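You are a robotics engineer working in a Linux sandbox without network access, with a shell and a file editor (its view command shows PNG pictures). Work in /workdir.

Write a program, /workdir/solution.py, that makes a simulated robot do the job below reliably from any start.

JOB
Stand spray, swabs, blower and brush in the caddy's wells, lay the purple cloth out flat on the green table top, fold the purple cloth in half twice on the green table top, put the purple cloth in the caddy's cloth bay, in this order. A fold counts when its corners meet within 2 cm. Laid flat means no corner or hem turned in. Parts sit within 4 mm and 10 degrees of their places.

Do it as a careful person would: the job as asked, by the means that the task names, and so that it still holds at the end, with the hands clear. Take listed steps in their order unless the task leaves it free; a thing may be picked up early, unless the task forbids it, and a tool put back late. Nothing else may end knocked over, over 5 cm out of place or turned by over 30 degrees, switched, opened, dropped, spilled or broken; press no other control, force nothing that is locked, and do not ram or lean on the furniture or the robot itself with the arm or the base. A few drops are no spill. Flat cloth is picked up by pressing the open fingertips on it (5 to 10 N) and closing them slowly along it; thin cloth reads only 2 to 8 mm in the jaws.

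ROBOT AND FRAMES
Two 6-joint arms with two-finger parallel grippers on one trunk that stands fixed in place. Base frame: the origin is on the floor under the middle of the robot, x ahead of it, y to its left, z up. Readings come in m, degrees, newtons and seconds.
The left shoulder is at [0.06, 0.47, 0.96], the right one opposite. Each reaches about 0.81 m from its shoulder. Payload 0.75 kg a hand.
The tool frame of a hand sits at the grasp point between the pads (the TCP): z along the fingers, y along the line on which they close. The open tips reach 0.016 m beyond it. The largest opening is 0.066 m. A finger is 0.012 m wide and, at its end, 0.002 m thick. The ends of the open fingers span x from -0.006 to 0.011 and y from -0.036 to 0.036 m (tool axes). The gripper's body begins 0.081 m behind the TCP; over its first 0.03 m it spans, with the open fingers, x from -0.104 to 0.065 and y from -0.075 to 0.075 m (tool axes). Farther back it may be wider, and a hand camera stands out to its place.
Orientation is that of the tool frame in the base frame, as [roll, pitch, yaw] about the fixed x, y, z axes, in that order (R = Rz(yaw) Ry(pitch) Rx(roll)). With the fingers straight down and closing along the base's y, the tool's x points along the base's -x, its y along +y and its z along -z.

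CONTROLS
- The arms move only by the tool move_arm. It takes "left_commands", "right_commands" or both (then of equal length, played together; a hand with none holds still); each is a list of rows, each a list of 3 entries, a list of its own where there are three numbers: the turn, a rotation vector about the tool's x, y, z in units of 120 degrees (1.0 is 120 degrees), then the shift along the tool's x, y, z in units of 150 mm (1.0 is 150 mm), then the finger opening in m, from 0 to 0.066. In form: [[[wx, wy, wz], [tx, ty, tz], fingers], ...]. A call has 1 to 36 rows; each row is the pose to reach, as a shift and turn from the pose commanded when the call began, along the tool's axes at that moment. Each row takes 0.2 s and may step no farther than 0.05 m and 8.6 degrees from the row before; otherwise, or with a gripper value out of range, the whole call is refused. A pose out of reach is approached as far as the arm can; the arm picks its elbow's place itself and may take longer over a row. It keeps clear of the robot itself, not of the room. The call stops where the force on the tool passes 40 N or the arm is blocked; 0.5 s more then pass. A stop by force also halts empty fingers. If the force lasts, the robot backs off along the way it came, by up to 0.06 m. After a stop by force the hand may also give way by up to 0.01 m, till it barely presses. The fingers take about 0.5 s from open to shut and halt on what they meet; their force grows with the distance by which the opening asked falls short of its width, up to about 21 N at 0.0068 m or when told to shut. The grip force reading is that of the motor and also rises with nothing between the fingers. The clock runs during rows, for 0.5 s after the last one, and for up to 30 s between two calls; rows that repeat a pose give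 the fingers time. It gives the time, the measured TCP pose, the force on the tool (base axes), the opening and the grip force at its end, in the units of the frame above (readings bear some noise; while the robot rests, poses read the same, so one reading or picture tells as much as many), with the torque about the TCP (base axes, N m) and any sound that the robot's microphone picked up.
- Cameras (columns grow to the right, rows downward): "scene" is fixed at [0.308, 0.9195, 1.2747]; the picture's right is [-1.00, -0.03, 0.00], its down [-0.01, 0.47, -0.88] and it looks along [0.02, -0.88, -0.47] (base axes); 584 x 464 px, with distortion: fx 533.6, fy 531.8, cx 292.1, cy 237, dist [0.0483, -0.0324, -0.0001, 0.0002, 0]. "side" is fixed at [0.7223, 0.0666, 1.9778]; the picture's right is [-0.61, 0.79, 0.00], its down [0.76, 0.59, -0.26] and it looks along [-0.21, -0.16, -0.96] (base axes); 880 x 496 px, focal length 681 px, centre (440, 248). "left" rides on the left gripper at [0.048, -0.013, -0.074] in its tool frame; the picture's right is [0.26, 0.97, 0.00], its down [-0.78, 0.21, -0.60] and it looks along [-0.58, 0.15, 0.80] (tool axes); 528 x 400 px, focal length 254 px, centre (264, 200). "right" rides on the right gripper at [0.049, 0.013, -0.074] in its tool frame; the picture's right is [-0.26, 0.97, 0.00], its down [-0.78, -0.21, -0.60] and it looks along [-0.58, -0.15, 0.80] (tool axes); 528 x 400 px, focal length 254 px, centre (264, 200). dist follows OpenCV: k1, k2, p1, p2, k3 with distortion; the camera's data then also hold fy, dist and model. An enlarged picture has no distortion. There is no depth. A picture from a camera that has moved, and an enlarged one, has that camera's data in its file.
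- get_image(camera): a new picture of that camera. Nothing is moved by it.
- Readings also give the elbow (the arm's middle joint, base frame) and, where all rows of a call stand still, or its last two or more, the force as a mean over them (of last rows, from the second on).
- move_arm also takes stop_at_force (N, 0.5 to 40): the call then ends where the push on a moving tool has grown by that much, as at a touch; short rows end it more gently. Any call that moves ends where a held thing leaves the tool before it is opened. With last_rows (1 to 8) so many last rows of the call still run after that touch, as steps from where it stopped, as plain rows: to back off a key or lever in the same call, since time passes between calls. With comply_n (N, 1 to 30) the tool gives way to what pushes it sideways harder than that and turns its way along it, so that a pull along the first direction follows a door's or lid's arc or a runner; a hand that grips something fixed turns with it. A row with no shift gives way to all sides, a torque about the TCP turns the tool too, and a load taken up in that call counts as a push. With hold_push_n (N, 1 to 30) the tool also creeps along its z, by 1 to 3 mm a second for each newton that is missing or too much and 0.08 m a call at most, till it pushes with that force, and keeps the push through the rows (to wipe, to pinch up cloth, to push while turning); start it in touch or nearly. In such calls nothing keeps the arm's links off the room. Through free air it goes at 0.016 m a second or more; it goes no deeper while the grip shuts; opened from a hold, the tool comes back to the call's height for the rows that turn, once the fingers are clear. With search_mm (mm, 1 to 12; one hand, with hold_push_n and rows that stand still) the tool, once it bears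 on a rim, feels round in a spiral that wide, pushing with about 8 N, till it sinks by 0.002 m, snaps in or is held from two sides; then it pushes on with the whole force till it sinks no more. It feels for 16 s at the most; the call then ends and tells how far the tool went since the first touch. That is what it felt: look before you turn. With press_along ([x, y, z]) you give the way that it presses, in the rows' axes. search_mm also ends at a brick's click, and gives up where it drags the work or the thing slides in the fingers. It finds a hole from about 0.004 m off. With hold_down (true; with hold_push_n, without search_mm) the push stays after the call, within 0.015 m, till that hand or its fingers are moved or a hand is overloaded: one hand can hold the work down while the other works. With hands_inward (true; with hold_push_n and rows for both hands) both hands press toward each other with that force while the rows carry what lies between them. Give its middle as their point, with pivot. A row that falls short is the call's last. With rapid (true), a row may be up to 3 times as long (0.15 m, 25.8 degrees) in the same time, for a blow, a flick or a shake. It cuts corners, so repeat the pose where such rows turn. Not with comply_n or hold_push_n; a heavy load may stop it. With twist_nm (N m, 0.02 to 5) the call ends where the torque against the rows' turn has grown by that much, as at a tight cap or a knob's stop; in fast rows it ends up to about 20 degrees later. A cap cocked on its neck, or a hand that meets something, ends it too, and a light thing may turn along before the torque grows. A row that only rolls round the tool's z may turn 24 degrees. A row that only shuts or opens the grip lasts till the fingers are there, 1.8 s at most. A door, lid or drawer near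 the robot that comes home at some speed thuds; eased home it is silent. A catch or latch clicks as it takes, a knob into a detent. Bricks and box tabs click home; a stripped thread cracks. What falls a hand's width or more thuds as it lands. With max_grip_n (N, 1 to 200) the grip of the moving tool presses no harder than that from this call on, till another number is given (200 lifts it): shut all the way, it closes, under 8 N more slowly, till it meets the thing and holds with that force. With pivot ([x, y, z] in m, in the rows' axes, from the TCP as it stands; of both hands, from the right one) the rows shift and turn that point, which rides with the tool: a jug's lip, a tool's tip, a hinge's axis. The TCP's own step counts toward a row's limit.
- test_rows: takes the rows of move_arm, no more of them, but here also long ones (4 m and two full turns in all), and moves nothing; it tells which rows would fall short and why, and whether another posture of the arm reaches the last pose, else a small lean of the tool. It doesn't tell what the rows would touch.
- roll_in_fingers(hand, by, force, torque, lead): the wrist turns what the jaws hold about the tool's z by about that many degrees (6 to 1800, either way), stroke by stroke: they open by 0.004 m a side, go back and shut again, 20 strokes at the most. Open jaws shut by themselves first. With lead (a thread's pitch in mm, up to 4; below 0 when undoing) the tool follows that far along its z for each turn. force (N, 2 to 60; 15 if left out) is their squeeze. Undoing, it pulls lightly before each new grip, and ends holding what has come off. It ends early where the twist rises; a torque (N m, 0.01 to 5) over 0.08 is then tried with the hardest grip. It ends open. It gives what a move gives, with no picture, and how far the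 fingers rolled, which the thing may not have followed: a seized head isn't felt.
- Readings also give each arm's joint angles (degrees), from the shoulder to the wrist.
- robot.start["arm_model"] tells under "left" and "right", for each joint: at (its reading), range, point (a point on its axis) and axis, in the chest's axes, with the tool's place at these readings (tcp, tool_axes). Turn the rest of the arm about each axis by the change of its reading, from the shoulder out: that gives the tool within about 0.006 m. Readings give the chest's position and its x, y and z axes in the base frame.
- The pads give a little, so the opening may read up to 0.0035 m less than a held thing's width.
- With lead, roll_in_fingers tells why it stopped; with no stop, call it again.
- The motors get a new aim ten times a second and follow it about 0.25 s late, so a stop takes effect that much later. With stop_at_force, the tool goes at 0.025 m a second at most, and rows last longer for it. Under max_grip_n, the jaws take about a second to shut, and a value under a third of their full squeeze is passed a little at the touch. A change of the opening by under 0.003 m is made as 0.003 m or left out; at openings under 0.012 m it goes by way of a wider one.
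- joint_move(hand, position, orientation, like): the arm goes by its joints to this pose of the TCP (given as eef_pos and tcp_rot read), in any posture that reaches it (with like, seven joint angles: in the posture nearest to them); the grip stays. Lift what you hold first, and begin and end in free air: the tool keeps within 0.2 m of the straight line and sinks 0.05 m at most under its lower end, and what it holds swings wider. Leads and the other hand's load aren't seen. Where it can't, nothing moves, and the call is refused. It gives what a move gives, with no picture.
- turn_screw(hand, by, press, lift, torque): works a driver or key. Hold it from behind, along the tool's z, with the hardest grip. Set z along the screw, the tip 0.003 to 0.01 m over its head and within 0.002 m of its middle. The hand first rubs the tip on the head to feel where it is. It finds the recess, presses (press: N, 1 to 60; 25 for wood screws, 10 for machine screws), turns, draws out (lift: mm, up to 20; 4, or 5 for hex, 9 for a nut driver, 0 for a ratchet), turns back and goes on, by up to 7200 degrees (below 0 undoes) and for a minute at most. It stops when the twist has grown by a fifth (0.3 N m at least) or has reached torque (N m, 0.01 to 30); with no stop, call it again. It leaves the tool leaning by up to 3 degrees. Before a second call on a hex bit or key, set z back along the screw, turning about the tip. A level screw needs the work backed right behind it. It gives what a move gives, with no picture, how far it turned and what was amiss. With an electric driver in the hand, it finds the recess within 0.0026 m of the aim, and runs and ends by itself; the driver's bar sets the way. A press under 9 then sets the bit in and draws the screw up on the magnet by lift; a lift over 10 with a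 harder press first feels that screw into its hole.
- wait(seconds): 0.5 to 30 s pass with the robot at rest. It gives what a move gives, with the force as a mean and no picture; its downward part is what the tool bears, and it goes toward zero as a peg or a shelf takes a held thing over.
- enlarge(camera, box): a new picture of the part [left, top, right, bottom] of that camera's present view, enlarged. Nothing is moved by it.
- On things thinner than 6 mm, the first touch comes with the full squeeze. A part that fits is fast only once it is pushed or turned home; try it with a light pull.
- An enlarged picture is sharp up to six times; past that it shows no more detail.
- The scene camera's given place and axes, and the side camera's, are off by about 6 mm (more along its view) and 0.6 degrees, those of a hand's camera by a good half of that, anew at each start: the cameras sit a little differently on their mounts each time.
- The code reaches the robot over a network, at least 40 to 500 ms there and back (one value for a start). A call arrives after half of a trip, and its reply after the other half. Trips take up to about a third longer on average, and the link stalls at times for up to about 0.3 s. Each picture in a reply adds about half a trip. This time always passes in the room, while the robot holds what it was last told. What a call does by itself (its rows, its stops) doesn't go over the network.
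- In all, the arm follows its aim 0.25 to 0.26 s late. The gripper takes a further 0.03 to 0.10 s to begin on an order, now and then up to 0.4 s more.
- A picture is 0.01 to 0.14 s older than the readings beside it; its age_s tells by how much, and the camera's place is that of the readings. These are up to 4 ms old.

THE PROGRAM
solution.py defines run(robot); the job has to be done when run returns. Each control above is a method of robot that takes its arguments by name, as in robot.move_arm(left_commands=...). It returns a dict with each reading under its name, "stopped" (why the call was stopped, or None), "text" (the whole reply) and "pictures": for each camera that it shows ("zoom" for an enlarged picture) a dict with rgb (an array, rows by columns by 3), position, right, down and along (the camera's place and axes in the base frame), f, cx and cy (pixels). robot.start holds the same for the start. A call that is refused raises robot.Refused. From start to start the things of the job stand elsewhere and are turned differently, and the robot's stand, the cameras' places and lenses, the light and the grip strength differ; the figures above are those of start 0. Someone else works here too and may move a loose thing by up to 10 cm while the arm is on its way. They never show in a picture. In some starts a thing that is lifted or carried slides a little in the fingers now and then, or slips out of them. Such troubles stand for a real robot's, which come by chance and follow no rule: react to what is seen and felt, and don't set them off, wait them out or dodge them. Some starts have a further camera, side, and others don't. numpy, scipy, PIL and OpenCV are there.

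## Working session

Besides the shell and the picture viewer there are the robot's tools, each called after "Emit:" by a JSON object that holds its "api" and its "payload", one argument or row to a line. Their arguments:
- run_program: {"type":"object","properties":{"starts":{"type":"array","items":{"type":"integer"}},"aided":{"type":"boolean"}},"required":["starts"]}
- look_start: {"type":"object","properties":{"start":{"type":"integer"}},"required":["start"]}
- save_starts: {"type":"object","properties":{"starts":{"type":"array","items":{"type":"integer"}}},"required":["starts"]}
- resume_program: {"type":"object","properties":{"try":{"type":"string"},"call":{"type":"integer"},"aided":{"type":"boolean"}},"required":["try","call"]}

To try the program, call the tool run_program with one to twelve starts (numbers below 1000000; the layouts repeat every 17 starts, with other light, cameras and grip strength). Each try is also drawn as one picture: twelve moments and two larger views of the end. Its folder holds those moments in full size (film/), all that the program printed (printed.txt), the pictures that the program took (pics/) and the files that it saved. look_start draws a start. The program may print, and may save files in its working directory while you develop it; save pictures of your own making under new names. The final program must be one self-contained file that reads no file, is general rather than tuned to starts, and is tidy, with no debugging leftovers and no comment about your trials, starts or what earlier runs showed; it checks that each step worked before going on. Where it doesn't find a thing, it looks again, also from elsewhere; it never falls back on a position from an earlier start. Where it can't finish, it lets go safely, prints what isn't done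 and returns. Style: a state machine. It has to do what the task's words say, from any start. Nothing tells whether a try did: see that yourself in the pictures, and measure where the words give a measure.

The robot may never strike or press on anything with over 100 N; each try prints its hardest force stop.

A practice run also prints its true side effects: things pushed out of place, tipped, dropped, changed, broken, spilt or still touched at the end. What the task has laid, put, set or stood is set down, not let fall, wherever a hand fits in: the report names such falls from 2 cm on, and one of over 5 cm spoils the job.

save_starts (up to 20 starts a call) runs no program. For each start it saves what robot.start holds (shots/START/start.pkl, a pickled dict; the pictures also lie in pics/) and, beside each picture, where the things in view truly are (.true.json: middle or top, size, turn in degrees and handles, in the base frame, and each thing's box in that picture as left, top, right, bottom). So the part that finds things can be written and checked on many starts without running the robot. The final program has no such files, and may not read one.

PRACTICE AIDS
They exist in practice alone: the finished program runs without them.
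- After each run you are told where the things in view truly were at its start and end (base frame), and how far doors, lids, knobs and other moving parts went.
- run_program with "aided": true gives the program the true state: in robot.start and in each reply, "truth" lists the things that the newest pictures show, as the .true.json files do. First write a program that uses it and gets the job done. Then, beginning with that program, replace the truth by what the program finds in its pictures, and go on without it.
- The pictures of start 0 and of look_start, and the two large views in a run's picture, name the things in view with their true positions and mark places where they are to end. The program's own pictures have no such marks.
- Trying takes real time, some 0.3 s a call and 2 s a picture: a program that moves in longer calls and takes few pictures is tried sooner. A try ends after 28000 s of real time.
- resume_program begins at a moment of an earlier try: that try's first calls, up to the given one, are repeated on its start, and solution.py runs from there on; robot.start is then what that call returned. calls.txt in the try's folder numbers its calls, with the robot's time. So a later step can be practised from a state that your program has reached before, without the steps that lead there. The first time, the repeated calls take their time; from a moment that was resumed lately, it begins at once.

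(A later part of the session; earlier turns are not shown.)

```bash
cd /workdir; for d in runs/095_*; do echo == $d; awk '/^(fold_again|stow)/{p=1} /^(inspect|check_bay|recover)/{p=0} p' $d/log.txt | grep -E "^fold_again|^stow|ridge \(|pressed|gathered|shut|level|widths|wedged|cut short" | sed -e 's/array//g' -e 's/  */ /g' | cut -c1-190 | head -24; done | head -230
```

```text
== runs/095_start51
fold_again call 328 t 603.0 real 31.7
 level left 0.0268 [ 0.05 0.14 0.17 0.1 0.14 -0.01 0.14 0.18 0.16 0.26 0.36]
 level right 0.0219 [-0.04 -0.05 -0.07 -0.07 0.01 0.04 0.01 0.03 0.11 0.08 0.07 0.1 0.15]
 ridge (([-0.6, -0. , 4.6]), 'yaw -85 lean 20 slope 0.027', ([-4.3, 4.1, 6.3])) (([1.4, 2.1, 2.6]), 'yaw -83 lean 20 slope 0.022', ([-2.2, -1.3, 6.5]))
 pressed [-25 -21 287 289] w [0.0499, 0.0499]
 gathered [-41 -6 270 272] w [0.018, 0.0157]
 shut [-41 -3 267 269] w [0.0032, 0.0081]
 !! wedged 1 ['right']
 shut [-43 -2 266 268] w [0.0026, 0.007]
 !! wedged 2 ['right']
 level right 0.0170 [ 0.06 0.06 0.05 0.04 0.08 0.05 -0.01 0.11 -0.06 -0.24 0.11 0.12 0.33]
 ridge (([-1. , -0.6, 2.8]), 'yaw -83 lean 20 slope 0.017', ([-3.2, -1.9, 7.3]))
 pressed [-28 4 285 292] w [0.0026, 0.0502]
 gathered [-37 -5 277 272] w [0.0026, 0.0148]
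 shut [-38 2 275 268] w [0.0026, 0.0017]
 widths [0.0026, 0.0017]
== runs/095_start52
fold_again call 275 t 458.5 real 23.0
 level right 0.0193 [0.18 0.05 0.1 0.16 0.16 0.1 0.13 0.27 0.32 0.26 0.31 0.35]
 level left 0.0219 [0.21 0.17 0.07 0.14 0.13 0.13 0.21 0.15 0.16 0.16 0.09 0.19 0.37]
 ridge (([0.1, 0.6, 5.5]), 'yaw -90 lean 30 slope 0.022', ([-6.1, 6.4, 6.8])) (([-1.1, 0.7, 3.8]), 'yaw -88 lean 11 slope 0.019', ([-3.9, -3.5, 4. ]))
 pressed [-14 -4 295 311] w [0.0505, 0.0502]
 gathered [ -9 -20 273 289] w [0.0149, 0.017]
 shut [ -1 -27 269 286] w [0.0027, 0.0022]
 widths [0.0027, 0.0022]
== runs/095_start53
fold_again call 398 t 718.9 real 40.2
 level left 0.0209 [-0.05 0.08 0.07 0.13 0.11 0.13 0.14 0.12 0.11 0.1 0.27 0.29]
 level right 0.0224 [0.11 0.1 0.13 0.06 0.09 0.17 0.21 0.2 0.23 0.18 0.17 0.41]
 ridge (([ 0.3, -0.5, 5.7]), 'yaw -89 lean 30 slope 0.021', ([-4.9, 5.5, 7.5])) (([-0.2, -1.4, 2.8]), 'yaw -87 lean 11 slope 0.022', ([-4.8, -3.8, 6.6]))
 pressed [-19 -14 283 296] w [0.0496, 0.05]
 gathered [-11 -9 266 274] w [0.0172, 0.0146]
 shut [ -4 -3 264 271] w [0.008, 0.0022]
 !! wedged 1 ['left']
 shut [ -3 -2 265 273] w [0.0076, 0.0022]
 !! wedged 2 ['left']
 level left 0.0211 [0.03 0.08 0.07 0.12 0.16 0.06 0.11 0.14 0.17 0.14 0.26 0.3 ]
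 ridge (([0.5, 1.2, 5.6]), 'yaw -89 lean 30 slope 0.021', ([-4.8, 6.1, 6.5]))
 pressed [ -7 -5 258 267] w [0.0506, 0.0022]
 gathered [ -6 -3 259 267] w [0.0156, 0.0022]
 shut [ -4 -3 259 268] w [0.0088, 0.0022]
fold_again call 477 t 847.2 real 49.6
 level right 0.0302 [0.16 0.04 0.1 0.16 0.13 0.13 0.1 0.11 0.18 0.41]
 level left 0.0245 [0.11 0.07 0.1 0.06 0.09 0.08 0.11 0.12 0.15 0.19 0.23 0.35]
 ridge (([ 0.9, -0.1, 5.6]), 'yaw -84 lean 30 slope 0.024', ([-4.3, 4.4, 6.8])) (([-1. , -0.7, 2.5]), 'yaw -82 lean 11 slope 0.030', ([-4. , -2.8, 7.4]))
 pressed [-14 -6 277 285] w [0.05, 0.05]
 gathered [-10 -10 261 269] w [0.0166, 0.0156]
 shut [ -5 -4 257 265] w [0.0086, 0.0078]
 !! wedged 2 ['left', 'right']
 level left 0.0249 [0.13 0.15 0.13 0.09 0.15 0.08 0.18 0.12 0.14 0.18 0.23]
== runs/095_start54
fold_again call 428 t 802.5 real 46.4
 level left 0.0245 [0.14 0.16 0.16 0.19 0.07 0.05 0.01 0.22 0.22]
 level right -0.0231 [-0.15 -0.15 -0.16 -0.14 -0.24 -0.18 -0.12 -0.11 -0.14 -0. 0.03 -0.08 0.19]
 ridge (([0.2, 0.6, 5. ]), 'yaw -84 lean 20 slope 0.024', ([-5.8, 6.4, 5.8])) (([1.2, 0.3, 4.3]), 'yaw 99 lean 43 slope -0.023', ([-3.7, -0.5, 8.1]))
 pressed [-19 -17 275 297] w [0.0501, 0.0498]
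 gathered [ -5 -7 255 279] w [0.0157, 0.0154]
 shut [-10 -1 252 275] w [0.0022, 0.0025]
 widths [0.0022, 0.0025]
== runs/095_start55
fold_again call 323 t 666.9 real 31.3
 level left 0.0249 [-0.1 0.06 0.12 0.1 0.15 0.12 0.04 0.12 0.06 0.03 0.22]
 level right 0.0312 [0.16 0.26 0.22 0.23 0.24 0.26 0.21 0.26 0.26 0.29 0.43]
 ridge (([ 1. , -0.8, 6. ]), 'yaw -87 lean 30 slope 0.025', ([-4.8, 5.2, 5.7])) (([ 0. , -0.7, 2.9]), 'yaw -85 lean 11 slope 0.031', ([-3.7, -2.4, 6.2]))
 pressed [-17 -9 289 305] w [0.0499, 0.0502]
 gathered [-10 -6 269 284] w [0.0149, 0.017]
 shut [ -2 -1 262 276] w [0.0034, 0.0026]
 widths [0.0034, 0.0026]
stow call 380 t 790.2 real 40.8
 level right -0.0478 [-0.05 0.01 -0.05 0.01 0.05 0.05 0.21]
 level left 0.0412 [ 0.09 0.03 -0.03 0.2 0.16 0.18 0.19 0.39]
 ridge (([ 1.1, -0.8, 5.5]), 'yaw -87 lean 20 slope 0.041', ([-6.6, 7.8, 6.3])) (([ 1.2, -0.3, 7.2]), 'yaw 95 lean 43 slope -0.048', ([-5.2, -1.1, 11.6]))
 pressed [125 127 140 140] w [0.0502, 0.0499]
 gathered [107 108 121 122] w [0.0161, 0.0173]
 shut [112 115 125 128] w [0.0026, 0.0036]
 widths [0.0024, 0.0036]
== runs/095_start57
fold_again call 328 t 587.1 real 32.2
 level right 0.0307 [ 0.14 0.15 0.18 0.14 0.16 0.1 -0.01 0.21 0.19 0.36]
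 level left 0.0276 [-0.19 -0.04 0.05 0.07 0.07 0.07 0.05 0.08 0.01 0.11 0.18 0.24]
 ridge (([ 3.1, -2.2, 4.4]), 'yaw -88 lean 30 slope 0.028', ([-5.1, 6.6, 7.6])) (([-1.3, 0.1, 2.6]), 'yaw -87 lean 11 slope 0.031', ([-4.1, -2.5, 6.1]))
 pressed [-13 -8 291 303] w [0.0496, 0.05]
 gathered [-10 -4 272 284] w [0.0152, 0.016]
 shut [ -2 -21 264 277] w [0.0032, 0.0016]
 widths [0.0032, 0.0016]
stow call 399 t 703.8 real 41.9
 level left 0.0473 [0.07 0.1 0.11 0.19 0.15 0.28 0.22 0.3 0.36]
 level right 0.0202 [0.2 0.19 0.21 0.23 0.22 0.2 0.24 0.27 0.26 0.21 0.23]
 ridge (([ 2.1, -2.8, 5.2]), 'yaw -98 lean 30 slope 0.047', ([-3.7, 5.7, 6.4])) (([ 0.9, -1.4, 4. ]), 'yaw -96 lean 11 slope 0.020', ([-2.9, -3.5, 2.9]))
 pressed [ 29 140 145 146] w [0.05, 0.0498]
 gathered [ 16 127 132 133] w [0.0152, 0.0156]
 shut [ 14 135 138 139] w [0.0036, 0.0086]
 !! wedged 1 ['right']
 shut [ 14 136 139 137] w [0.0036, 0.002]
 widths [0.0036, 0.002]
== runs/095_start58
fold_again call 363 t 663.6 real 38.6
 level left 0.0215 [0.14 0.04 0.13 0.02 0.05 0.07 0.07 0.14 0.01 0.11 0.23 0.24 0.33]
 level right 0.0327 [-0.02 -0.04 -0.09 0.07 0.06 0.14 0.13 0.09 0.1 0.14 0.22 0.19 0.38]
 ridge (([2.4, 1.8, 2.7]), 'yaw -89 lean 30 slope 0.021', ([-3.6, 4.7, 5.8])) (([0. , 1.6, 2.1]), 'yaw -87 lean 11 slope 0.033', ([-2.7, -1.3, 5.8]))
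 pressed [-13 -9 299 303] w [0.0499, 0.0499]
 gathered [ -4 -2 281 284] w [0.0157, 0.0154]
 shut [ 4 4 277 280] w [0.0022, 0.0022]
 widths [0.0022, 0.0022]
stow call 427 t 774.8 real 46.3
 level left -0.0372 [0.12 0.13 0.12 0.16 0.2 0.23 0.25 0.21 0.37]
 level right 0.0391 [0.07 0.06 0.17 0.13 0.16 0.12 0.22 0.31 0.42]
 ridge (([ 0.9, 1.6, -1.3]), 'yaw 87 lean 5 slope -0.037', ([-6.4, 10.5, 5.4])) (([-1.5, -0.8, 3.3]), 'yaw -92 lean 20 slope 0.039', ([-2.7, -2.3, 6.7]))
 pressed [130 144 148 149] w [0.0501, 0.0501]
 gathered [113 126 131 131] w [0.0152, 0.0163]
 shut [117 133 135 138] w [0.0022, 0.0069]
 !! wedged 1 ['right']
 shut [116 134 137 138] w [0.0022, 0.0035]
 widths [0.0022, 0.0034]
== runs/095_start59
fold_again call 460 t 872.2 real 49.9
 level right 0.0195 [0.13 0.11 0.18 0.19 0.21 0.16 0.15 0.19 0.2 0.22 0.23]
 level left 0.0243 [ 0.08 -0.06 0.15 0.16 0.17 0.09 0.2 0.17 0.14 0.26 0.27 0.31]
 ridge (([0.6, 1. , 5.6]), 'yaw -86 lean 30 slope 0.024', ([-5.3, 7.3, 6.9])) (([-2.4, 0. , 3.1]), 'yaw -85 lean 11 slope 0.019', ([-5.2, -2.6, 4.2]))
 pressed [-14 34 291 294] w [0.0503, 0.0499]
 gathered [-11 14 270 274] w [0.0148, 0.0172]
 shut [ 0 15 266 270] w [0.0086, 0.0016]
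 !! wedged 1 ['left']
 shut [ -1 13 267 271] w [0.0082, 0.0016]
 !! wedged 2 ['left']
 level left 0.0265 [-0.12 0.05 -0.07 0.16 0.05 0.15 0.13 0.17 0.15 0.15 0.13 0.38]
 ridge (([ 4.5, -1.9, 6. ]), 'yaw -86 lean 30 slope 0.027', ([-4.9, 5.9, 7.9]))
 pressed [ -3 14 263 264] w [0.0503, 0.0016]
 gathered [ -2 8 262 264] w [0.0148, 0.0016]
 shut [ -1 6 262 265] w [0.0023, 0.0016]
 widths [0.0023, 0.0016]
stow call 554 t 1030.6 real 62.5
 level left 0.0356 [0.17 0.2 0.21 0.25 0.3 0.3 0.31 0.33 0.33 0.51]
 level right 0.0310 [-0.03 -0.14 0.13 0.14 0.16 0.1 0.11 0.06 0.17 0.14 0.33]
 ridge (([1. , 0.5, 5.8]), 'yaw -96 lean 20 slope 0.036', ([-8.7, 9.9, 6.3])) (([0.7, 1. , 4.2]), 'yaw -95 lean 20 slope 0.031', ([-3.6, -3.7, 7.5]))
 pressed [ 21 140 141 149] w [0.0499, 0.0499]
 gathered [ 8 126 125 133] w [0.0152, 0.0164]
 shut [ 13 127 124 134] w [0.0078, 0.0086]
 !! wedged 2 ['left', 'right']
== runs/095_start61
== runs/095_start62
fold_again call 500 t 930.7 real 48.7
 level left 0.0243 [0.1 0.11 0.12 0.03 0.05 0.1 0.09 0.04 0.08 0.32]
 level right 0.0355 [0.04 0.04 0.06 0.05 0.03 0.13 0.15 0.09 0.11 0.25]
 ridge (([2.3, 0.7, 6.7]), 'yaw -88 lean 30 slope 0.024', ([-4.9, 5.5, 8. ])) (([-1.1, -0.5, 3. ]), 'yaw -86 lean 11 slope 0.035', ([-3.3, -1.8, 4.2]))
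 pressed [-12 -5 303 308] w [0.05, 0.05]
 gathered [ -6 -3 280 287] w [0.0168, 0.017]
 shut [ 1 2 277 283] w [0.003, 0.0025]
 widths [0.003, 0.0025]
stow call 560 t 1032.8 real 55.6
 level right 0.0498 [0.09 0.1 0.09 0.17 0.16 0.13 0.36]
 level left 0.0384 [0.09 0.02 0.1 0.01 0.03 0.12 0.16 0.16 0.21 0.37]
 ridge (([ 2.2, -2.9, 6.7]), 'yaw -95 lean 30 slope 0.038', ([-4.5, 4.5, 7.5])) (([-0.6, 0.2, 4.4]), 'yaw -93 lean 20 slope 0.050', ([-3.2, -3.1, 6.9]))
 pressed [140 144 150 160] w [0.0498, 0.05]
 gathered [120 124 131 140] w [0.0152, 0.0155]
 shut [121 131 137 146] w [0.0025, 0.0075]
 !! wedged 1 ['right']
 shut [121 134 139 147] w [0.0025, 0.0083]
 !! wedged 2 ['right']
 level right 0.0251 [0.09 0.04 0.07 0.09 0.04 0.02 0.03 0.05 0.04 0.14 0.15 0.19 0.16 0.33]
 ridge (([ 1.8, -0.4, 4.1]), 'yaw -93 lean 20 slope 0.025', ([-3.9, -2.5, 6.2]))
 pressed [149 139 148 163] w [0.0025, 0.0503]
 gathered [140 124 135 148] w [0.0025, 0.017]
 shut [137 118 131 143] w [0.0025, 0.0035]
 widths [0.0025, 0.0035]
== runs/095_start63
fold_again call 400 t 893.6 real 47.3
 level right 0.0422 [0.1 0.19 0.11 0.08 0.13 0.12 0.29]
 level left 0.0288 [-0. -0.03 0.04 0.06 0.05 -0.03 0.02 0.09 0.1 0.08 0.12 0.24]
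 ridge (([ 1.4, -1.1, 4.8]), 'yaw -89 lean 30 slope 0.029', ([-3.7, 3.3, 7.8])) (([-0.2, -1.1, 3.6]), 'yaw -87 lean 11 slope 0.039', ([-1.5, -2.4, 5.2]))
 pressed [-14 -13 296 303] w [0.0496, 0.05]
 gathered [-12 -7 275 282] w [0.0167, 0.0167]
 shut [-34 2 261 272] w [0.0027, 0.002]
 widths [0.0027, 0.002]
stow call 472 t 1036.5 real 56.8
 level left -0.0352 [0.04 0.05 0.05 0.08 0.09 0.12 0.2 0.14 0.25 0.33]
 level right -0.0191 [0.14 0.13 0.12 0.07 0.18 0.19 0.12 0.02 0.23 0.25 0.24]
 ridge (([-0.7, 0.2, 4.7]), 'yaw 80 lean 30 slope -0.034', ([-3.7, 4. , 7.4])) (([-2.8, -0.1, 4.1]), 'yaw 82 lean 11 slope -0.019', ([-2.9, -4.6, 4.3]))
 pressed [ 21 149 152 163] w [0.0496, 0.05]
 gathered [ 6 128 133 143] w [0.0167, 0.017]
 shut [ 1 125 130 138] w [0.0024, 0.0017]
 widths [0.0024, 0.0017]
== runs/095_start65
fold_again call 351 t 631.6 real 34.4
 level right 0.0344 [ 0.06 0.14 -0.01 0.13 0.08 0.13 0.13 0.26 0.06 0.42]
 level left 0.0293 [0.1 0.01 0.01 0.05 0.08 0.17 0.18 0.2 0.21 0.21 0.3 0.35]
 ridge (([1.7, 0.1, 5.3]), 'yaw -88 lean 30 slope 0.029', ([-5.2, 6.4, 8.2])) (([-0.5, -1.9, 2.5]), 'yaw -86 lean 11 slope 0.033', ([-2.5, -3.2, 6.8]))
 pressed [-12 6 301 302] w [0.0501, 0.0501]
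 gathered [ -4 -3 282 282] w [0.0156, 0.018]
 shut [ 0 0 278 278] w [0.003, 0.0021]
 widths [0.0027, 0.0021]
stow call 409 t 729.1 real 42.2
 level left 0.0453 [ 0.11 0.12 -0.02 0.11 0.11 0.25 0.2 0.3 ]
 level right 0.0167 [0.16 0.24 0.25 0.14 0.27 0.1 0.37 0.37 0.41 0.41 0.35 0.36 0.41 0.42 0.37]
 ridge (([ 3.7, -2.5, 5.8]), 'yaw -89 lean 30 slope 0.045', ([-2.6, 1.9, 7.6])) (([1.3, 1.4, 5.1]), 'yaw -87 lean 20 slope 0.017', ([-3.8, -2.4, 6.8]))
 pressed [132 137 144 146] w [0.0495, 0.0498]
 gathered [109 116 123 125] w [0.0159, 0.0162]
 shut [109 126 133 135] w [0.0036, 0.0027]
 widths [0.0036, 0.0027]
```

```bash
cd /workdir; for n in 058 059 060 061 062 063 064 065 066 067 068 069 070 071 072 073 074 075 076 078 079 080 081 082 083 085 086 087 088 089 090; do d=$(ls -d runs/${n}_* | head -1); echo "== $d hover:$(grep -c 'def hover' $d/solution.py) around:$(grep -c 'def around' $d/solution.py)"; cat $d/printed.txt $d/log.txt 2>/dev/null | grep -E "widths|corner \[|wedged|width|sheet" | sed -e 's/array//g' -e 's/  */ /g' | cut -c1-150 | head -5; done
```

```text
== runs/058_start11 hover:0 around:1
{'push': 14} tilt 0.85 -> -0.06 shift [3.3 1.7 0.2] width 0.0045 dx top/low near [55. 41.] far [-29. -24.] real 64 t 455.9
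== runs/059_start11 hover:0 around:1
{'rows': 1} tilt 0.45 -> -0.05 shift [2.7 0.9 0. ] width 0.0027 dx top/low near [52. 24.] far [-41. -36.] real 36 t 450.1
== runs/060_start11 hover:0 around:1
{'lean': 20} tilt 0.60 -> 0.14 shift [1.5 1.1 0.3] width 0.0027 dx top/low near [57. 39.] far [-28. -24.] real 38 t 450.1
== runs/061_start11 hover:0 around:1
 sheet [151, 317, 156, 317] fill 1.01 lacks [2, -1, 0, 0] raised [1, 2, 2, 1] at [310, -165] pairs [4, 13, 305, 307, 318, 321]
 widths [0.0026, 0.0023]
 sheet [152, 164, 172, 158] fill 1.00 lacks [6, 9, 9, 3] raised [5, 2, 1, 4] at [288, -154] pairs [7, 17, 18, 19, 20, 23]
== runs/062_start11 hover:0 around:1
== runs/063_start11 hover:1 around:1
 sheet [152, 316, 155, 317] fill 1.01 lacks [2, -1, 0, 1] raised [1, 2, 2, 2] at [311, -164] pairs [4, 13, 305, 307, 318, 321]
 widths [0.0026, 0.0026]
 sheet [157, 158, 161, 164] fill 1.01 lacks [1, 1, 5, 5] raised [4, 3, 2, 1] at [299, -165] pairs [2, 14, 16, 16, 17, 21]
== runs/064_start11 hover:1 around:1
 sheet [151, 317, 156, 317] fill 1.01 lacks [2, -1, 0, 0] raised [1, 2, 2, 1] at [310, -165] pairs [4, 13, 305, 307, 318, 321]
 widths [0.0025, 0.0026]
 sheet [160, 170, 157, 156] fill 1.01 lacks [3, 11, 2, 1] raised [2, 1, 1, 4] at [303, -159] pairs [4, 16, 18, 19, 27, 27]
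 widths [0.0069, 0.0039]
 sheet [157, 154, 164, 164] fill 1.01 lacks [3, 2, 2, 9] raised [4, 6, 1, 1] at [438, 37] pairs [2, 7, 9, 13, 15, 16]
== runs/065_start11 hover:1 around:1
== runs/066_start11 hover:1 around:1
 sheet [152, 316, 155, 317] fill 1.01 lacks [3, -1, 0, 1] raised [1, 2, 2, 2] at [311, -164] pairs [4, 13, 305, 307, 318, 321]
 widths [0.0025, 0.0025]
 sheet [157, 173, 172, 159] fill 0.99 lacks [4, 2, 14, 2] raised [6, 1, 2, 3] at [291, -164] pairs [4, 19, 21, 26, 44, 45]
== runs/067_start11 hover:1 around:1
 sheet [152, 316, 155, 317] fill 1.01 lacks [2, -1, 0, 1] raised [1, 2, 2, 2] at [311, -164] pairs [4, 13, 305, 307, 318, 321]
 corner [ 0.5139 -0.169 ] [ 0.2031 -0.0052] [0.0029, 0.0021]
 sheet [156, 160, 170, 155] fill 1.00 lacks [-1, 7, 5, 7] raised [3, 4, 4, 2] at [343, -159] pairs [9, 11, 17, 156, 163, 168]
== runs/068_start11 hover:1 around:1
 sheet [152, 316, 155, 317] fill 1.01 lacks [2, -1, 0, 0] raised [1, 2, 2, 2] at [311, -164] pairs [4, 13, 305, 307, 318, 321]
 corner [ 0.5114 -0.1779] [ 0.2005 -0.014 ] [0.0027, 0.0025]
 sheet [154, 159, 159, 152] fill 1.01 lacks [3, 2, 3, 5] raised [1, 4, 1, 4] at [365, -181] pairs [9, 10, 11, 31, 34, 40]
 widths [0.0025, 0.0032]
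 sheet [154, 169, 165, 168] fill 1.00 lacks [4, 1, 9, 5] raised [3, 1, 1, 3] at [442, 19] pairs [13, 15, 15, 17, 21, 31]
== runs/069_start11 hover:1 around:1
 sheet [152, 316, 155, 317] fill 1.01 lacks [2, -1, 0, 0] raised [1, 2, 2, 2] at [311, -164] pairs [4, 13, 305, 307, 318, 321]
 corner [ 0.5186 -0.1724] [ 0.2077 -0.0085] [0.0031, 0.0022]
 sheet [159, 159, 157, 155] fill 1.01 lacks [2, 3, 4, 3] raised [4, 1, 4, 1] at [357, -166] pairs [3, 13, 13, 15, 18, 20]
 widths [0.0026, 0.0076]
 sheet [155, 175, 191, 174] fill 1.01 lacks [1, 4, 18, 8] raised [2, 6, 7, 2] at [409, 41] pairs [14, 48, 114, 121, 141, 145]
== runs/070_start11 hover:1 around:1
== runs/071_start11 hover:1 around:1
== runs/072_start11 hover:1 around:1
== runs/073_start11 hover:1 around:1
== runs/074_start11 hover:1 around:1
== runs/075_start11 hover:1 around:1
 sheet [160, 159, 156, 155] fill 1.01 lacks [2, 3, 4, 3] raised [4, 1, 4, 1] at [358, -166] pairs [3, 13, 13, 15, 18, 20]
 widths [0.0027, 0.0029]
 sheet [167, 125, 153, 148] fill 1.00 lacks [15, 0, 1, 4] raised [2, 2, 2, 2] at [429, 49] pairs [6, 13, 17, 18, 19, 21]
== runs/076_start11 hover:1 around:1
== runs/078_start11 hover:1 around:1
 sheet [151, 317, 156, 317] fill 1.01 lacks [2, -2, 0, 0] raised [1, 2, 2, 1] at [311, -165] pairs [4, 13, 305, 307, 318, 321]
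 corner [ 0.5069 -0.1793] [ 0.1961 -0.0145] [0.0031, 0.0016]
 sheet [158, 161, 168, 152] fill 1.01 lacks [-1, 3, 6, 3] raised [3, 1, 2, 2] at [334, -156] pairs [4, 9, 13, 152, 155, 161]
== runs/079_start11 hover:1 around:1
== runs/080_start11 hover:1 around:1
 widths [0.0023, 0.0024]
== runs/081_start11 hover:1 around:1
== runs/082_start11 hover:1 around:1
 widths [0.0029, 0.008]
== runs/083_start11 hover:1 around:1
 widths [0.0083, 0.0027]
== runs/085_start11 hover:1 around:1
 widths [0.0095, 0.0106]
== runs/086_start11 hover:1 around:1
== runs/087_start11 hover:1 around:1
== runs/088_start11 hover:1 around:1
== runs/089_start11 hover:1 around:1
 sheet [151, 317, 156, 317] fill 1.01 lacks [2, -1, 0, 0] raised [1, 2, 2, 1] at [310, -165] pairs [4, 13, 305, 307, 318, 321]
 widths [0.0021, 0.0089]
 sheet [185, 156, 153, 154] fill 1.00 lacks [8, 23, 2, 3] raised [4, 4, 1, 2] at [335, -159] pairs [23, 55, 58, 70, 97, 117]
 widths [0.0022, 0.0087]
 sheet [185, 154, 174, 148] fill 1.00 lacks [3, 12, 18, 2] raised [4, 12, 4, 2] at [423, 47] pairs [14, 28, 88, 95, 116, 122]
== runs/090_start11 hover:1 around:1
 sheet [159, 158, 156, 155] fill 1.01 lacks [2, 3, 4, 4] raised [4, 1, 4, 1] at [357, -166] pairs [3, 13, 13, 15, 18, 20]
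```

```bash
cd /workdir; for n in 057 058 059 060 061 062 078 079 080 081 082 083 085 086 087 088; do d=$(ls -d runs/${n}_* | head -1); echo "== $d"; cat $d/printed.txt $d/log.txt 2>/dev/null | sed -e 's/array//g' -e 's/  */ /g' | grep -v "^ snap\|^ scan\|sure" | cut -c1-170 | head -16; done | head -210
```

```text
== runs/057_start11
{'push': 4} tilt 0.45 -> -0.14 shift [ 1.4 1. -0.2] width 0.0031 dx top/low near [46. 28.] far [-37. -35.] real 44 t 456.6
== runs/058_start11
{'push': 14} tilt 0.85 -> -0.06 shift [3.3 1.7 0.2] width 0.0045 dx top/low near [55. 41.] far [-29. -24.] real 64 t 455.9
== runs/059_start11
{'rows': 1} tilt 0.45 -> -0.05 shift [2.7 0.9 0. ] width 0.0027 dx top/low near [52. 24.] far [-41. -36.] real 36 t 450.1
== runs/060_start11
{'lean': 20} tilt 0.60 -> 0.14 shift [1.5 1.1 0.3] width 0.0027 dx top/low near [57. 39.] far [-28. -24.] real 38 t 450.1
== runs/061_start11
inspect call 2 real 0.0
 sheet [151, 317, 156, 317] fill 1.01 lacks [2, -1, 0, 0] raised [1, 2, 2, 1] at [310, -165] pairs [4, 13, 305, 307, 318, 321]
fold call 11 real 0.3
 ridge (([ 2.8, -4.2, 6.2]), 'yaw -88 lean 30 slope 0.001', ([-4.8, 4.7, 10.8])) (([2.4, 1.9, 6.6]), 'yaw 92 lean 30 slope 0.004', ([-1.9, -1.8, 8.9]))
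 (([ 2.9, -5.5, 5.8]), 0.0026, ([ 2.6, -2.3, 9.5])) (([3.2, 1.8, 6.2]), 0.0067, ([-0.4, -1.2, 10. ]))
 widths [0.0026, 0.0023]
inspect call 33 real 3.1
 sheet [152, 164, 172, 158] fill 1.00 lacks [6, 9, 9, 3] raised [5, 2, 1, 4] at [288, -154] pairs [7, 17, 18, 19, 20, 23]
== runs/062_start11
[([ 2.8, -2.2, 5.9]), ([-0.5, 1.9, 4.2])]
down near top/low [4, -1, 0] [3, -2, 0] far [-1, 0, 0] [0, -1, 0] w [0.0629, 0.063] top 0.753
w 0.060 near top/low [6, -2, 0] [6, -2, 0] far [-2, 0, 0] [-2, -1, 0] w [0.0582, 0.0582] top 0.753
w 0.056 near top/low [9, -2, 0] [9, -3, 0] far [-5, -1, 0] [-5, -3, 0] w [0.0546, 0.0559] top 0.755
w 0.048 near top/low [12, -2, 0] [13, -3, 0] far [-7, 0, 0] [-8, -2, 0] w [0.0467, 0.0465] top 0.761
w 0.036 near top/low [19, -3, 0] [19, -4, 0] far [-13, 0, 0] [-14, -2, 0] w [0.0345, 0.0343] top 0.766
w 0.024 near top/low [25, -4, 0] [25, -4, 0] far [-19, 0, 0] [-19, -3, 0] w [0.0223, 0.0224] top 0.768
w 0.012 near top/low [30, -4, 0] [30, -4, 0] far [-23, 2, 0] [-22, -1, 0] w [0.0113, 0.0111] top 0.769
w 0.000 near top/low [37, -6, 0] [37, -7, 0] far [-30, 1, 0] [-23, 1, 0] w [0.0029, 0.0032] top 0.769
up4 near top/low [31, -8, 0] [30, -8, 0] far [-42, 3, 0] [-36, 3, 0] w [0.0027, 0.0027] top 0.789
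hang [[419, -171, 788], [458, -153, 781], [451, -140, 761], [432, -163, 774]] lag 14.0 20.0 [0.0027, 0.0027]
== runs/078_start11
inspect call 2 real 0.0
 sheet [151, 317, 156, 317] fill 1.01 lacks [2, -2, 0, 0] raised [1, 2, 2, 1] at [311, -165] pairs [4, 13, 305, 307, 318, 321]
fold call 11 real 0.5
 miss left [-0.3 -2.4 2.7] -0.001
 miss right [ 0.6 -1.3 1.2] -0.002
 ridge (([ 1.9, -0.4, 7.1]), 'yaw -88 lean 30 slope 0.052', ([-2. , 5.4, 12. ])) (([-0.1, 1.7, 3.3]), 'yaw -87 lean 10 slope 0.048', ([-1.8, -2.2, 8.6]))
 cut short at [0.0359, 0.0347] [([ 1.7, -1.4, 3.3]), ([1. , 0.4, 4.8])]
 hover [-1.1 1.5 0.3] [-0.5 -0.2 2.1]
 hover [-1.2 1.8 0.8] [-0.4 0. 2.3]
 hover [-0.2 1. 2.5] [-0.2 0.1 2.4]
 (([-2.4, -1.6, 8.9]), 0.0149, ([-2.4, 3.5, -1.3])) (([-3.6, 2.4, 5.9]), 0.0145, ([-2.7, -2.9, -1.5]))
 (([-2.4, -3.2, 10.3]), 0.0031, ([-0.7, -0.1, 0.3])) (([-3.3, 2.6, 6.2]), 0.0074, ([-1.6, -1.2, 0.8]))
 corner [ 0.5069 -0.1793] [ 0.1961 -0.0145] [0.0031, 0.0016]
 placed [-0.4 -2.1 0.5] [0.7 1.1 1.3]
inspect call 54 real 5.6
 sheet [158, 161, 168, 152] fill 1.01 lacks [-1, 3, 6, 3] raised [3, 1, 2, 2] at [334, -156] pairs [4, 9, 13, 152, 155, 161]
== runs/079_start11
[[304, -166, 2], [611, -150, 2], [624, -147, 1], [306, -163, 1]]
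 miss right [ 0.8 -1.5 -0.5] -0.008
 touch w 0.0498 [ 318.3 -146.8 3.6] slope -0.053 [-2.5 -2.4 10.4] [[304, -166, 3], [611, -150, 2], [624, -147, 1], [306, -163, 1]]
 w42 w 0.0423 [ 314.5 -146.7 3. ] slope -0.045 [-4.7 -4.7 14.5] [[298, -165, 3], [607, -152, 2], [620, -149, 1], [303, -163, 1]]
 w34 w 0.0341 [ 316.1 -146.4 3.1] slope -0.048 [-2.6 -1.5 11.7] [[297, -165, 2], [600, -156, 2], [613, -153, 1], [300, -163, 1]]
 w25 w 0.0243 [ 315.9 -146.6 3.1] slope -0.052 [-2.7 -1.9 11.7] [[302, -164, 2], [599, -157, 2], [612, -154, 1], [303, -162, 1]]
 w15 w 0.0144 [ 318. -146.1 3.5] slope -0.053 [-1.4 0. 10.3] [[307, -163, 1], [596, -158, 2], [608, -155, 1], [308, -157, 0]]
 hover [-1.6 -2.9 1.1]
 hover [-0.3 -2.9 2.2]
 hover w 0.0143 [ 317.7 -148.9 5.7] slope -0.033 [-1.8 -3.6 -1. ] [[307, -166, 6], [596, -158, 2], [608, -155, 1], [309, -159, 3]]
 shut w 0.0021 [ 317.5 -147.5 6. ] slope -0.031 [-3. -1.8 1. ] [[315, -167, 7], [596, -158, 2], [608, -155, 1], [316, -158, 3]]
 up20 w 0.0021 [ 315.4 -150.4 19.6] slope -0.021 [-0.2 -0.3 -5.5] [[313, -170, 21], [596, -157, 2], [608, -155, 1], [314, -161, 17]]
 up50 w 0.0021 [ 315.1 -150.3 49.8] slope -0.020 [-0.6 -0.5 -5.7] [[312, -170, 51], [591, -157, 2], [606, -153, 1], [313, -161, 47]]
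real 1.7
== runs/080_start11
{'gap': 0.044} [[304, -166, 2], [611, -150, 2], [624, -147, 1], [306, -163, 1]]
 miss left [-1. -0.4 0.1] 0.004
 miss right [ 1.7 -1.8 1. ] 0.001
 miss right [2.3 2.5 2. ] -0.005
 miss right [ 0. 1.3 -0.6] 0.001
[(([ 1.4, -1.6, 6.1]), -88.2820691064658), (([2.7, 0.6, 4.4]), -88.2820691064658)]
 w15 w 0.0146 [ 465.3 -135. 4.2] slope 0.003 [-1.8 -0.7 11.3] [[324, -170, 2], [595, -150, 2], [607, -150, 1], [322, -165, 1]]
 hover [-1.8 2.1 0.1] [-2.7 -1.9 0.9]
 hover [-1.8 2.4 0.5] [-2.5 -1.5 2.2]
 hover [-0.4 1.5 3.2] [-2.3 -1.4 2.3]
 shut w 0.0024 [ 463.7 -136.2 7.1] slope -0.020 [-5.3 -3.1 2.1] [[332, -174, 1], [577, -161, 1], [605, -152, 1], [318, -159, 1]]
[0.0023, 0.0024]
 up w 0.0024 [ 458.9 -136.9 13.4] slope -0.039 [ 2.4 3.5 -6.1] [[329, -174, 1], [573, -161, 1], [601, -152, 1], [316, -159, 1]]
 widths [0.0023, 0.0024]
[[328, -183, 1], [330, -170, 1], [313, -169, 1], [310, -163, 3]] [7, 13, 17, 21, 21, 27]
real 3.8
== runs/081_start11
{'gap': 0.044, 'steps': [0.029, 0.015, 'h', 0.0115, 0.008, 0.005, 0.0018]} [[304, -166, 2], [611, -150, 2], [624, -147, 1], [306, -163, 1]]
 miss left [-0.4 -0.7 1. ] 0.001
 miss right [ 3.2 -0.9 1.5] -0.004
 miss right [0.9 2.2 1.2] -0.004
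down w [0.0438, 0.044] F [0.1, 0.5] z [np.float64(6.0), np.float64(4.2)] near T/B [0 0 0] [0 0 0] far [-1 1 0] [0 0 0] top 0.754
0.029 w [0.0291, 0.0273] F [1.0, 2.1] z [np.float64(6.0), np.float64(4.4)] near T/B [ 8 -2 0] [ 7 -1 0] far [-10 -1 0] [-10 -4 0] top 0.756
0.015 w [0.0143, 0.015] F [0.1, 0.0] z [np.float64(6.1), np.float64(4.6)] near T/B [18 -2 -1] [9 2 0] far [-16 0 0] [-18 -5 0] top 0.759
 hover [-1.5 3.2 0.3] [-1.2 -0.6 0.3]
 hover [-1.7 3.7 0.9] [-2.1 -1. 1.3]
 hover [0.1 2.3 4.5] [0.7 1.1 5.4]
h w [0.0146, 0.0152] F [0.1, 0.0] z [np.float64(10.6), np.float64(10.0)] near T/B [16 -2 -1] [7 3 0] far [-16 1 0] [-18 -4 0] top 0.762
0.0115 w [0.0116, 0.0112] F [0.0, 0.0] z [np.float64(10.5), np.float64(10.4)] near T/B [16 -2 -1] [7 3 0] far [-16 1 0] [-18 -4 0] top 0.762
0.008 w [0.0083, 0.0084] F [0.1, 0.0] z [np.float64(10.4), np.float64(10.3)] near T/B [15 -1 -1] [7 3 0] far [-16 1 0] [-18 -4 0] top 0.762
0.005 w [0.0042, 0.0042] F [0.6, 0.0] z [np.float64(10.0), np.float64(10.3)] near T/B [15 -1 -1] [7 3 0] far [-16 1 0] [-18 -4 0] top 0.761
0.0018 w [0.0022, 0.0022] F [32.1, 2.7] z [np.float64(9.8), np.float64(10.2)] near T/B [15 -1 -1] [7 3 0] far [-16 1 0] [-18 -4 0] top 0.761
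up2 w [0.0022, 0.0022] F [31.8, 2.5] z [np.float64(13.3), np.float64(17.0)] near T/B [14 -1 -1] [5 3 0] far [-18 5 0] [-19 1 0] top 0.769
== runs/082_start11
{'gap': 0.052, 'steps': [0.036, 0.022, 0.0151, 'h', 0.0105, 0.0062, 0.0019]} [[304, -166, 2], [611, -150, 2], [624, -147, 1], [306, -163, 1]]
 miss left [-1.6 -1.3 0.1] 0.001
 miss right [ 1. -2.1 -0.7] 0.001
down w [0.0518, 0.052] F [0.1, 0.2] z [6.1, 4.4] near T/B [0 0 0] [0 0 0] far [-1 0 0] [0 0 0] top 0.754
0.036 w [0.0364, 0.0355] F [0.0, 0.1] z [6.2, 4.4] near T/B [10 -1 0] [10 -2 0] far [-9 0 0] [-10 -2 0] top 0.758
0.022 w [0.0217, 0.0219] F [0.1, 0.0] z [6.2, 4.4] near T/B [17 -2 0] [17 -3 0] far [-16 2 0] [-16 -1 0] top 0.759
0.0151 w [0.0152, 0.0135] F [0.1, 2.5] z [6.2, 4.4] near T/B [18 0 0] [18 -1 0] far [-18 0 0] [-17 -2 0] top 0.758
 hover [-1.1 2.4 0.1] [-1.1 -1.4 0.4]
 hover [-1.2 2.5 1.3] [-1.2 -0.9 2.2]
 hover [0.4 1.6 3.8] [-1. -0.8 2.2]
h w [0.0154, 0.0161] F [0.0, 0.0] z [9.9, 6.6] near T/B [17 0 0] [17 0 0] far [-18 0 0] [-17 -2 0] top 0.761
0.0105 w [0.0104, 0.011] F [5.1, 2.8] z [10.2, 6.7] near T/B [17 4 0] [16 3 0] far [-18 0 0] [-16 -2 0] top 0.762
0.0062 w [0.0072, 0.008] F [11.5, 26.1] z [10.5, 6.7] near T/B [19 2 0] [19 1 0] far [-18 3 0] [-16 2 0] top 0.761
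0.0019 w [0.0053, 0.008] F [20.5, 25.9] z [11.0, 6.8] near T/B [20 3 0] [19 2 0] far [-16 11 0] [-14 10 0] top 0.763
up2 w [0.0029, 0.008] F [6.1, 26.5] z [15.4, 14.0] near T/B [18 6 0] [17 5 0] far [-21 14 0] [-18 14 0] top 0.767
 widths [0.0029, 0.008]
== runs/083_start11
{'gap': 0.06, 'steps': [0.046, 0.032, 0.018, 'h', 0.012, 0.006, 0], 'close': (0.046, 0.032, 0.018, 0)} [[304, -166, 2], [611, -150, 2], [624, -147, 1], [306, -163, 1]]
[(-88.2820691064658, np.float64(29.999999999999996)), (-88.2820691064658, np.float64(10.000000000000012))]
 miss left [ 1.1 -1.6 3.2] -0.009
 miss right [ 0.7 -0.4 0.1] 0.006
down w [0.0598, 0.06] F [0.1, 0.0] z [6.1, 4.2] near T/B [0 0 0] [0 0 0] far [-1 0 0] [0 0 0] top 0.754
0.046 w [0.0461, 0.0456] F [0.1, 0.1] z [6.2, 4.3] near T/B [8 1 0] [9 0 0] far [-9 0 0] [-9 -1 0] top 0.759
 w0.046 w 0.0456 [ 460.9 -128.7 4.3] slope -0.001 [-4.7 -4.2 10.4] [[312, -165, 2], [602, -150, 2], [615, -148, 1], [315, -163, 1]]
0.032 w [0.0321, 0.0316] F [0.0, 0.1] z [6.1, 4.1] near T/B [15 1 0] [15 0 0] far [-16 0 0] [-16 -1 0] top 0.764
 w0.032 w 0.0316 [ 460.3 -128.9 4.1] slope -0.003 [-4.4 -4. 8.5] [[319, -165, 2], [595, -150, 2], [608, -148, 1], [321, -163, 1]]
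0.018 w [0.0181, 0.0179] F [0.0, 0.5] z [6.0, 4.1] near T/B [21 2 0] [21 1 0] far [-22 1 0] [-23 -1 0] top 0.766
 w0.018 w 0.0179 [ 461.2 -128.7 4.1] slope 0.001 [ 2.2 1.3 10.2] [[325, -164, 2], [589, -149, 2], [601, -148, 1], [327, -162, 1]]
 hover [-1.4 2.7 0.3] [-2.6 -1.3 1. ]
 hover [-1.5 3.2 1.2] [-2.1 -0.8 3.1]
 hover [-0.4 2. 4.2] [-1.3 -0.1 4.3]
h w [0.0181, 0.0176] F [0.1, 0.1] z [10.3, 8.4] near T/B [20 2 0] [21 2 0] far [-22 1 0] [-23 -1 0] top 0.769
0.012 w [0.0113, 0.0117] F [7.2, 0.0] z [11.2, 8.9] near T/B [20 2 0] [20 2 0] far [-23 2 0] [-24 0 0] top 0.77
== runs/085_start11
{'gap': 0.052, 'steps': [0.036, 0.022, 0.016, 'h', 'g3']} [[304, -166, 2], [611, -150, 2], [624, -147, 1], [306, -163, 1]]
0.022 w [0.0224, 0.0223] F [0.0, 1.0] z [6.1, 4.2] near T/B [12 4 -1] [ 2 12 0] far [-15 0 0] [-18 -4 0] top 0.764
0.016 w [0.0159, 0.0155] F [0.1, 0.0] z [6.1, 4.2] near T/B [16 3 -1] [ 5 11 0] far [-19 -3 0] [-22 -7 0] top 0.766
g3 w [0.0096, 0.0106] F [13.5, 2.7] z [10.0, 7.5] near T/B [18 4 -1] [ 4 13 0] far [-18 -1 0] [-21 -6 0] top 0.765
up2 w [0.0096, 0.0106] F [12.6, 3.0] z [11.9, 12.0] near T/B [16 4 -1] [ 2 13 0] far [-19 0 0] [-21 -5 0] top 0.768
 widths [0.0095, 0.0106]
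[[480, -156, 1], [495, -146, 3], [523, -36, 1], [441, -33, 2]] [18, 82, 114, 125, 127, 129]
real 2.9
== runs/086_start11
(0.06, 8, 0.015, 0) slope 0.0143 0.0143 0.0141 y [1. 0.] F 12.1 8.9 tq [-0.01, 0.61, -0.1] w 0.0243 near T/B [ 24 -11] [ 24 -11] far [-21 -13] [-14 -11] back [ 4 -11 -5 4
(0.06, 8, -0.015, 0) slope 0.0059 -0.0146 -0.0197 y [1. 0.] F 10.4 12.5 tq [0.22, -0.48, 0.05] w 0.0244 near T/B [ 9 -6] [ 9 -6] far [-16 -11] [-20 -14] back [ 8 -1 -4 8]
(0.06, 8, 0, 0.005) slope 0.0065 0.0031 0.0048 y [1. 0.1] F 8.8 10.3 tq [0.17, -0.27, 0.02] w 0.024 near T/B [ 25 -13] [ 25 -12] far [-12 -7] [-14 -10] back [4 6 3 3] rea
(0.06, 18, None, 0.005) slope 0.0227 0.0227 0.0210 y [1. 0.1] F 20.1 21.3 tq [-0.02, 0.9, -0.04] w 0.0243 near T/B [17 -6] [18 -6] far [-8 -4] [-3 -2] back [ 1 -3 1 2] re
(0.06, 18, None, -0.005) slope 0.0174 0.0174 0.0259 y [1. 0.1] F 20.4 21.1 tq [-0.03, 0.86, 0.0] w 0.0244 near T/B [22 -7] [22 -6] far [-8 -4] [-5 -3] back [-1 -1 2 0] re
(0.052, 18, None, 0) slope 0.0224 0.0224 0.0290 y [1. 0.1] F 20.9 19.1 tq [-0.04, 0.81, 0.0] w 0.0242 near T/B [17 -7] [15 -7] far [-2 -1] [-2 -2] back [ 0 -1 -1 -1] real
(0.052, 8, 0, 0) slope 0.0053 0.0002 0.0019 y [1. 0.1] F 8.9 10.2 tq [0.23, -0.28, 0.03] w 0.0219 near T/B [ 17 -10] [ 15 -10] far [-13 -10] [-12 -10] back [ 0 2 2 -1] re
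(0.044, 18, None, 0) slope 0.0229 0.0229 0.0246 y [1. 0.1] F 22.3 22.1 tq [-0.06, 0.75, 0.0] w 0.0235 near T/B [10 -3] [ 8 -3] far [-6 -2] [0 0] back [ 2 -4 1 0] real 6.1
== runs/087_start11
left 8
 cmd 0.029 slope 0.0325 z 6.9 x 460.2 tq -0.59 [ 5.6 -3.6 10.9]
 cmd 0.019 slope 0.0266 z 6.9 x 459.8 tq 0.03 [-3.5 2.8 9.7]
 cmd 0.009 slope 0.0192 z 7.0 x 459.2 tq 0.09 [-5.2 3.9 9.7]
 cmd -0.001 slope 0.0148 z 6.8 x 459.3 tq 0.07 [-6.3 4.6 10.7]
 cmd -0.011 slope -0.0014 z 6.4 x 459.4 tq 0.15 [-6. 5.2 10.2]
 cmd -0.021 slope -0.0015 z 6.3 x 459.4 tq 0.30 [-7.1 5.3 11.4]
 cmd -0.031 slope -0.0047 z 6.4 x 459.4 tq 0.50 [-6.7 6.3 11.7]
 cmd -0.041 slope -0.0138 z 6.3 x 459.6 tq 0.59 [-7.9 7.6 11.9]
 cmd -0.051 slope -0.0229 z 6.6 x 459.6 tq 0.53 [-7.5 6.7 11. ]
 cmd -0.061 slope -0.0287 z 6.6 x 459.8 tq 0.64 [-7.9 7.1 12.3]
 cmd -0.051 slope -0.0316 z 6.8 x 460.2 tq 0.27 [-0.1 0.1 10.5]
 cmd -0.041 slope -0.0213 z 6.5 x 461.1 tq 0.18 [ 5.1 -3.4 11. ]
 cmd -0.031 slope -0.0095 z 6.1 x 461.2 tq 0.20 [ 4.9 -3.7 11.5]
 cmd -0.021 slope -0.0019 z 6.0 x 461.0 tq -0.04 [ 5.4 -5.4 10.7]
 cmd -0.011 slope 0.0027 z 6.2 x 461.2 tq -0.46 [ 5.5 -3.7 11.4]
== runs/088_start11
 level right -0.0010 [0.02 0.05 0.09 0.05 0.12 0.11 0.34]
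(0.043, 0, 0) miss -0.5 g w 0.0168 F 0.0 near [18 18] far [-16 -17] | 7 w 0.0072 F 2.4 near [18 18] far [-18 -17] | 0 w 0.0027 F 33.0 near [21 21] far [-25 -24] | up w 0.
 level right 0.0073 [-0.1 -0.06 -0.07 -0.06 0.01 0.17]
(0.066, -4, 0) miss -0.2 g w 0.0161 F 2.6 near [30 15] far [2 1] | 7 w 0.0062 F 0.2 near [35 18] far [2 1] | 0 w 0.0022 F 32.8 near [36 19] far [2 1] | up w 0.0022 F 33.0
 level right -0.0038 [0.05 0.03 0.09 0.08 0.09 0.14 0.2 0.51]
(0.066, 4, 0) miss 1.4 g w 0.0158 F 2.5 near [-2 -1] far [-27 -34] | 7 w 0.0067 F 0.3 near [-2 -1] far [-26 -37] | 0 w 0.0027 F 33.1 near [-2 -1] far [-29 -44] | up w 0.0
 level right -0.0047 [-0.01 0.02 -0.03 0.04 -0.01 0.12 0.11 0.36]
(0.043, -7, 0.003) miss 0.8 g w 0.0167 F 0.1 near [-3 -8] far [3 3] | 7 w 0.0072 F 0.1 near [15 1] far [3 3] | 0 w 0.0024 F 33.1 near [12 5] far [3 3] | up w 0.0024 F 32.
 level right -0.0021 [0.16 0.16 0.2 0.2 0.22 0.24 0.24 0.54]
(0.043, 7, -0.003) miss 0.3 g w 0.0173 F 0.0 near [0 0] far [0 3] | 7 w 0.0072 F 0.2 near [0 0] far [-3 -5] | 0 w 0.002 F 33.3 near [0 0] far [ -7 -11] | up w 0.002 F 33.
 level right 0.0016 [-0.23 -0.01 -0.04 -0.07 -0.05 -0.06 0.08 0.34]
(0.066, 0, 0.003) miss 0.7 g w 0.017 F 0.2 near [23 24] far [-3 1] | 7 w 0.0066 F 0.1 near [22 24] far [-3 1] | 0 w 0.0037 F 4.7 near [24 27] far [-2 2] | up w 0.0037 F 4
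```

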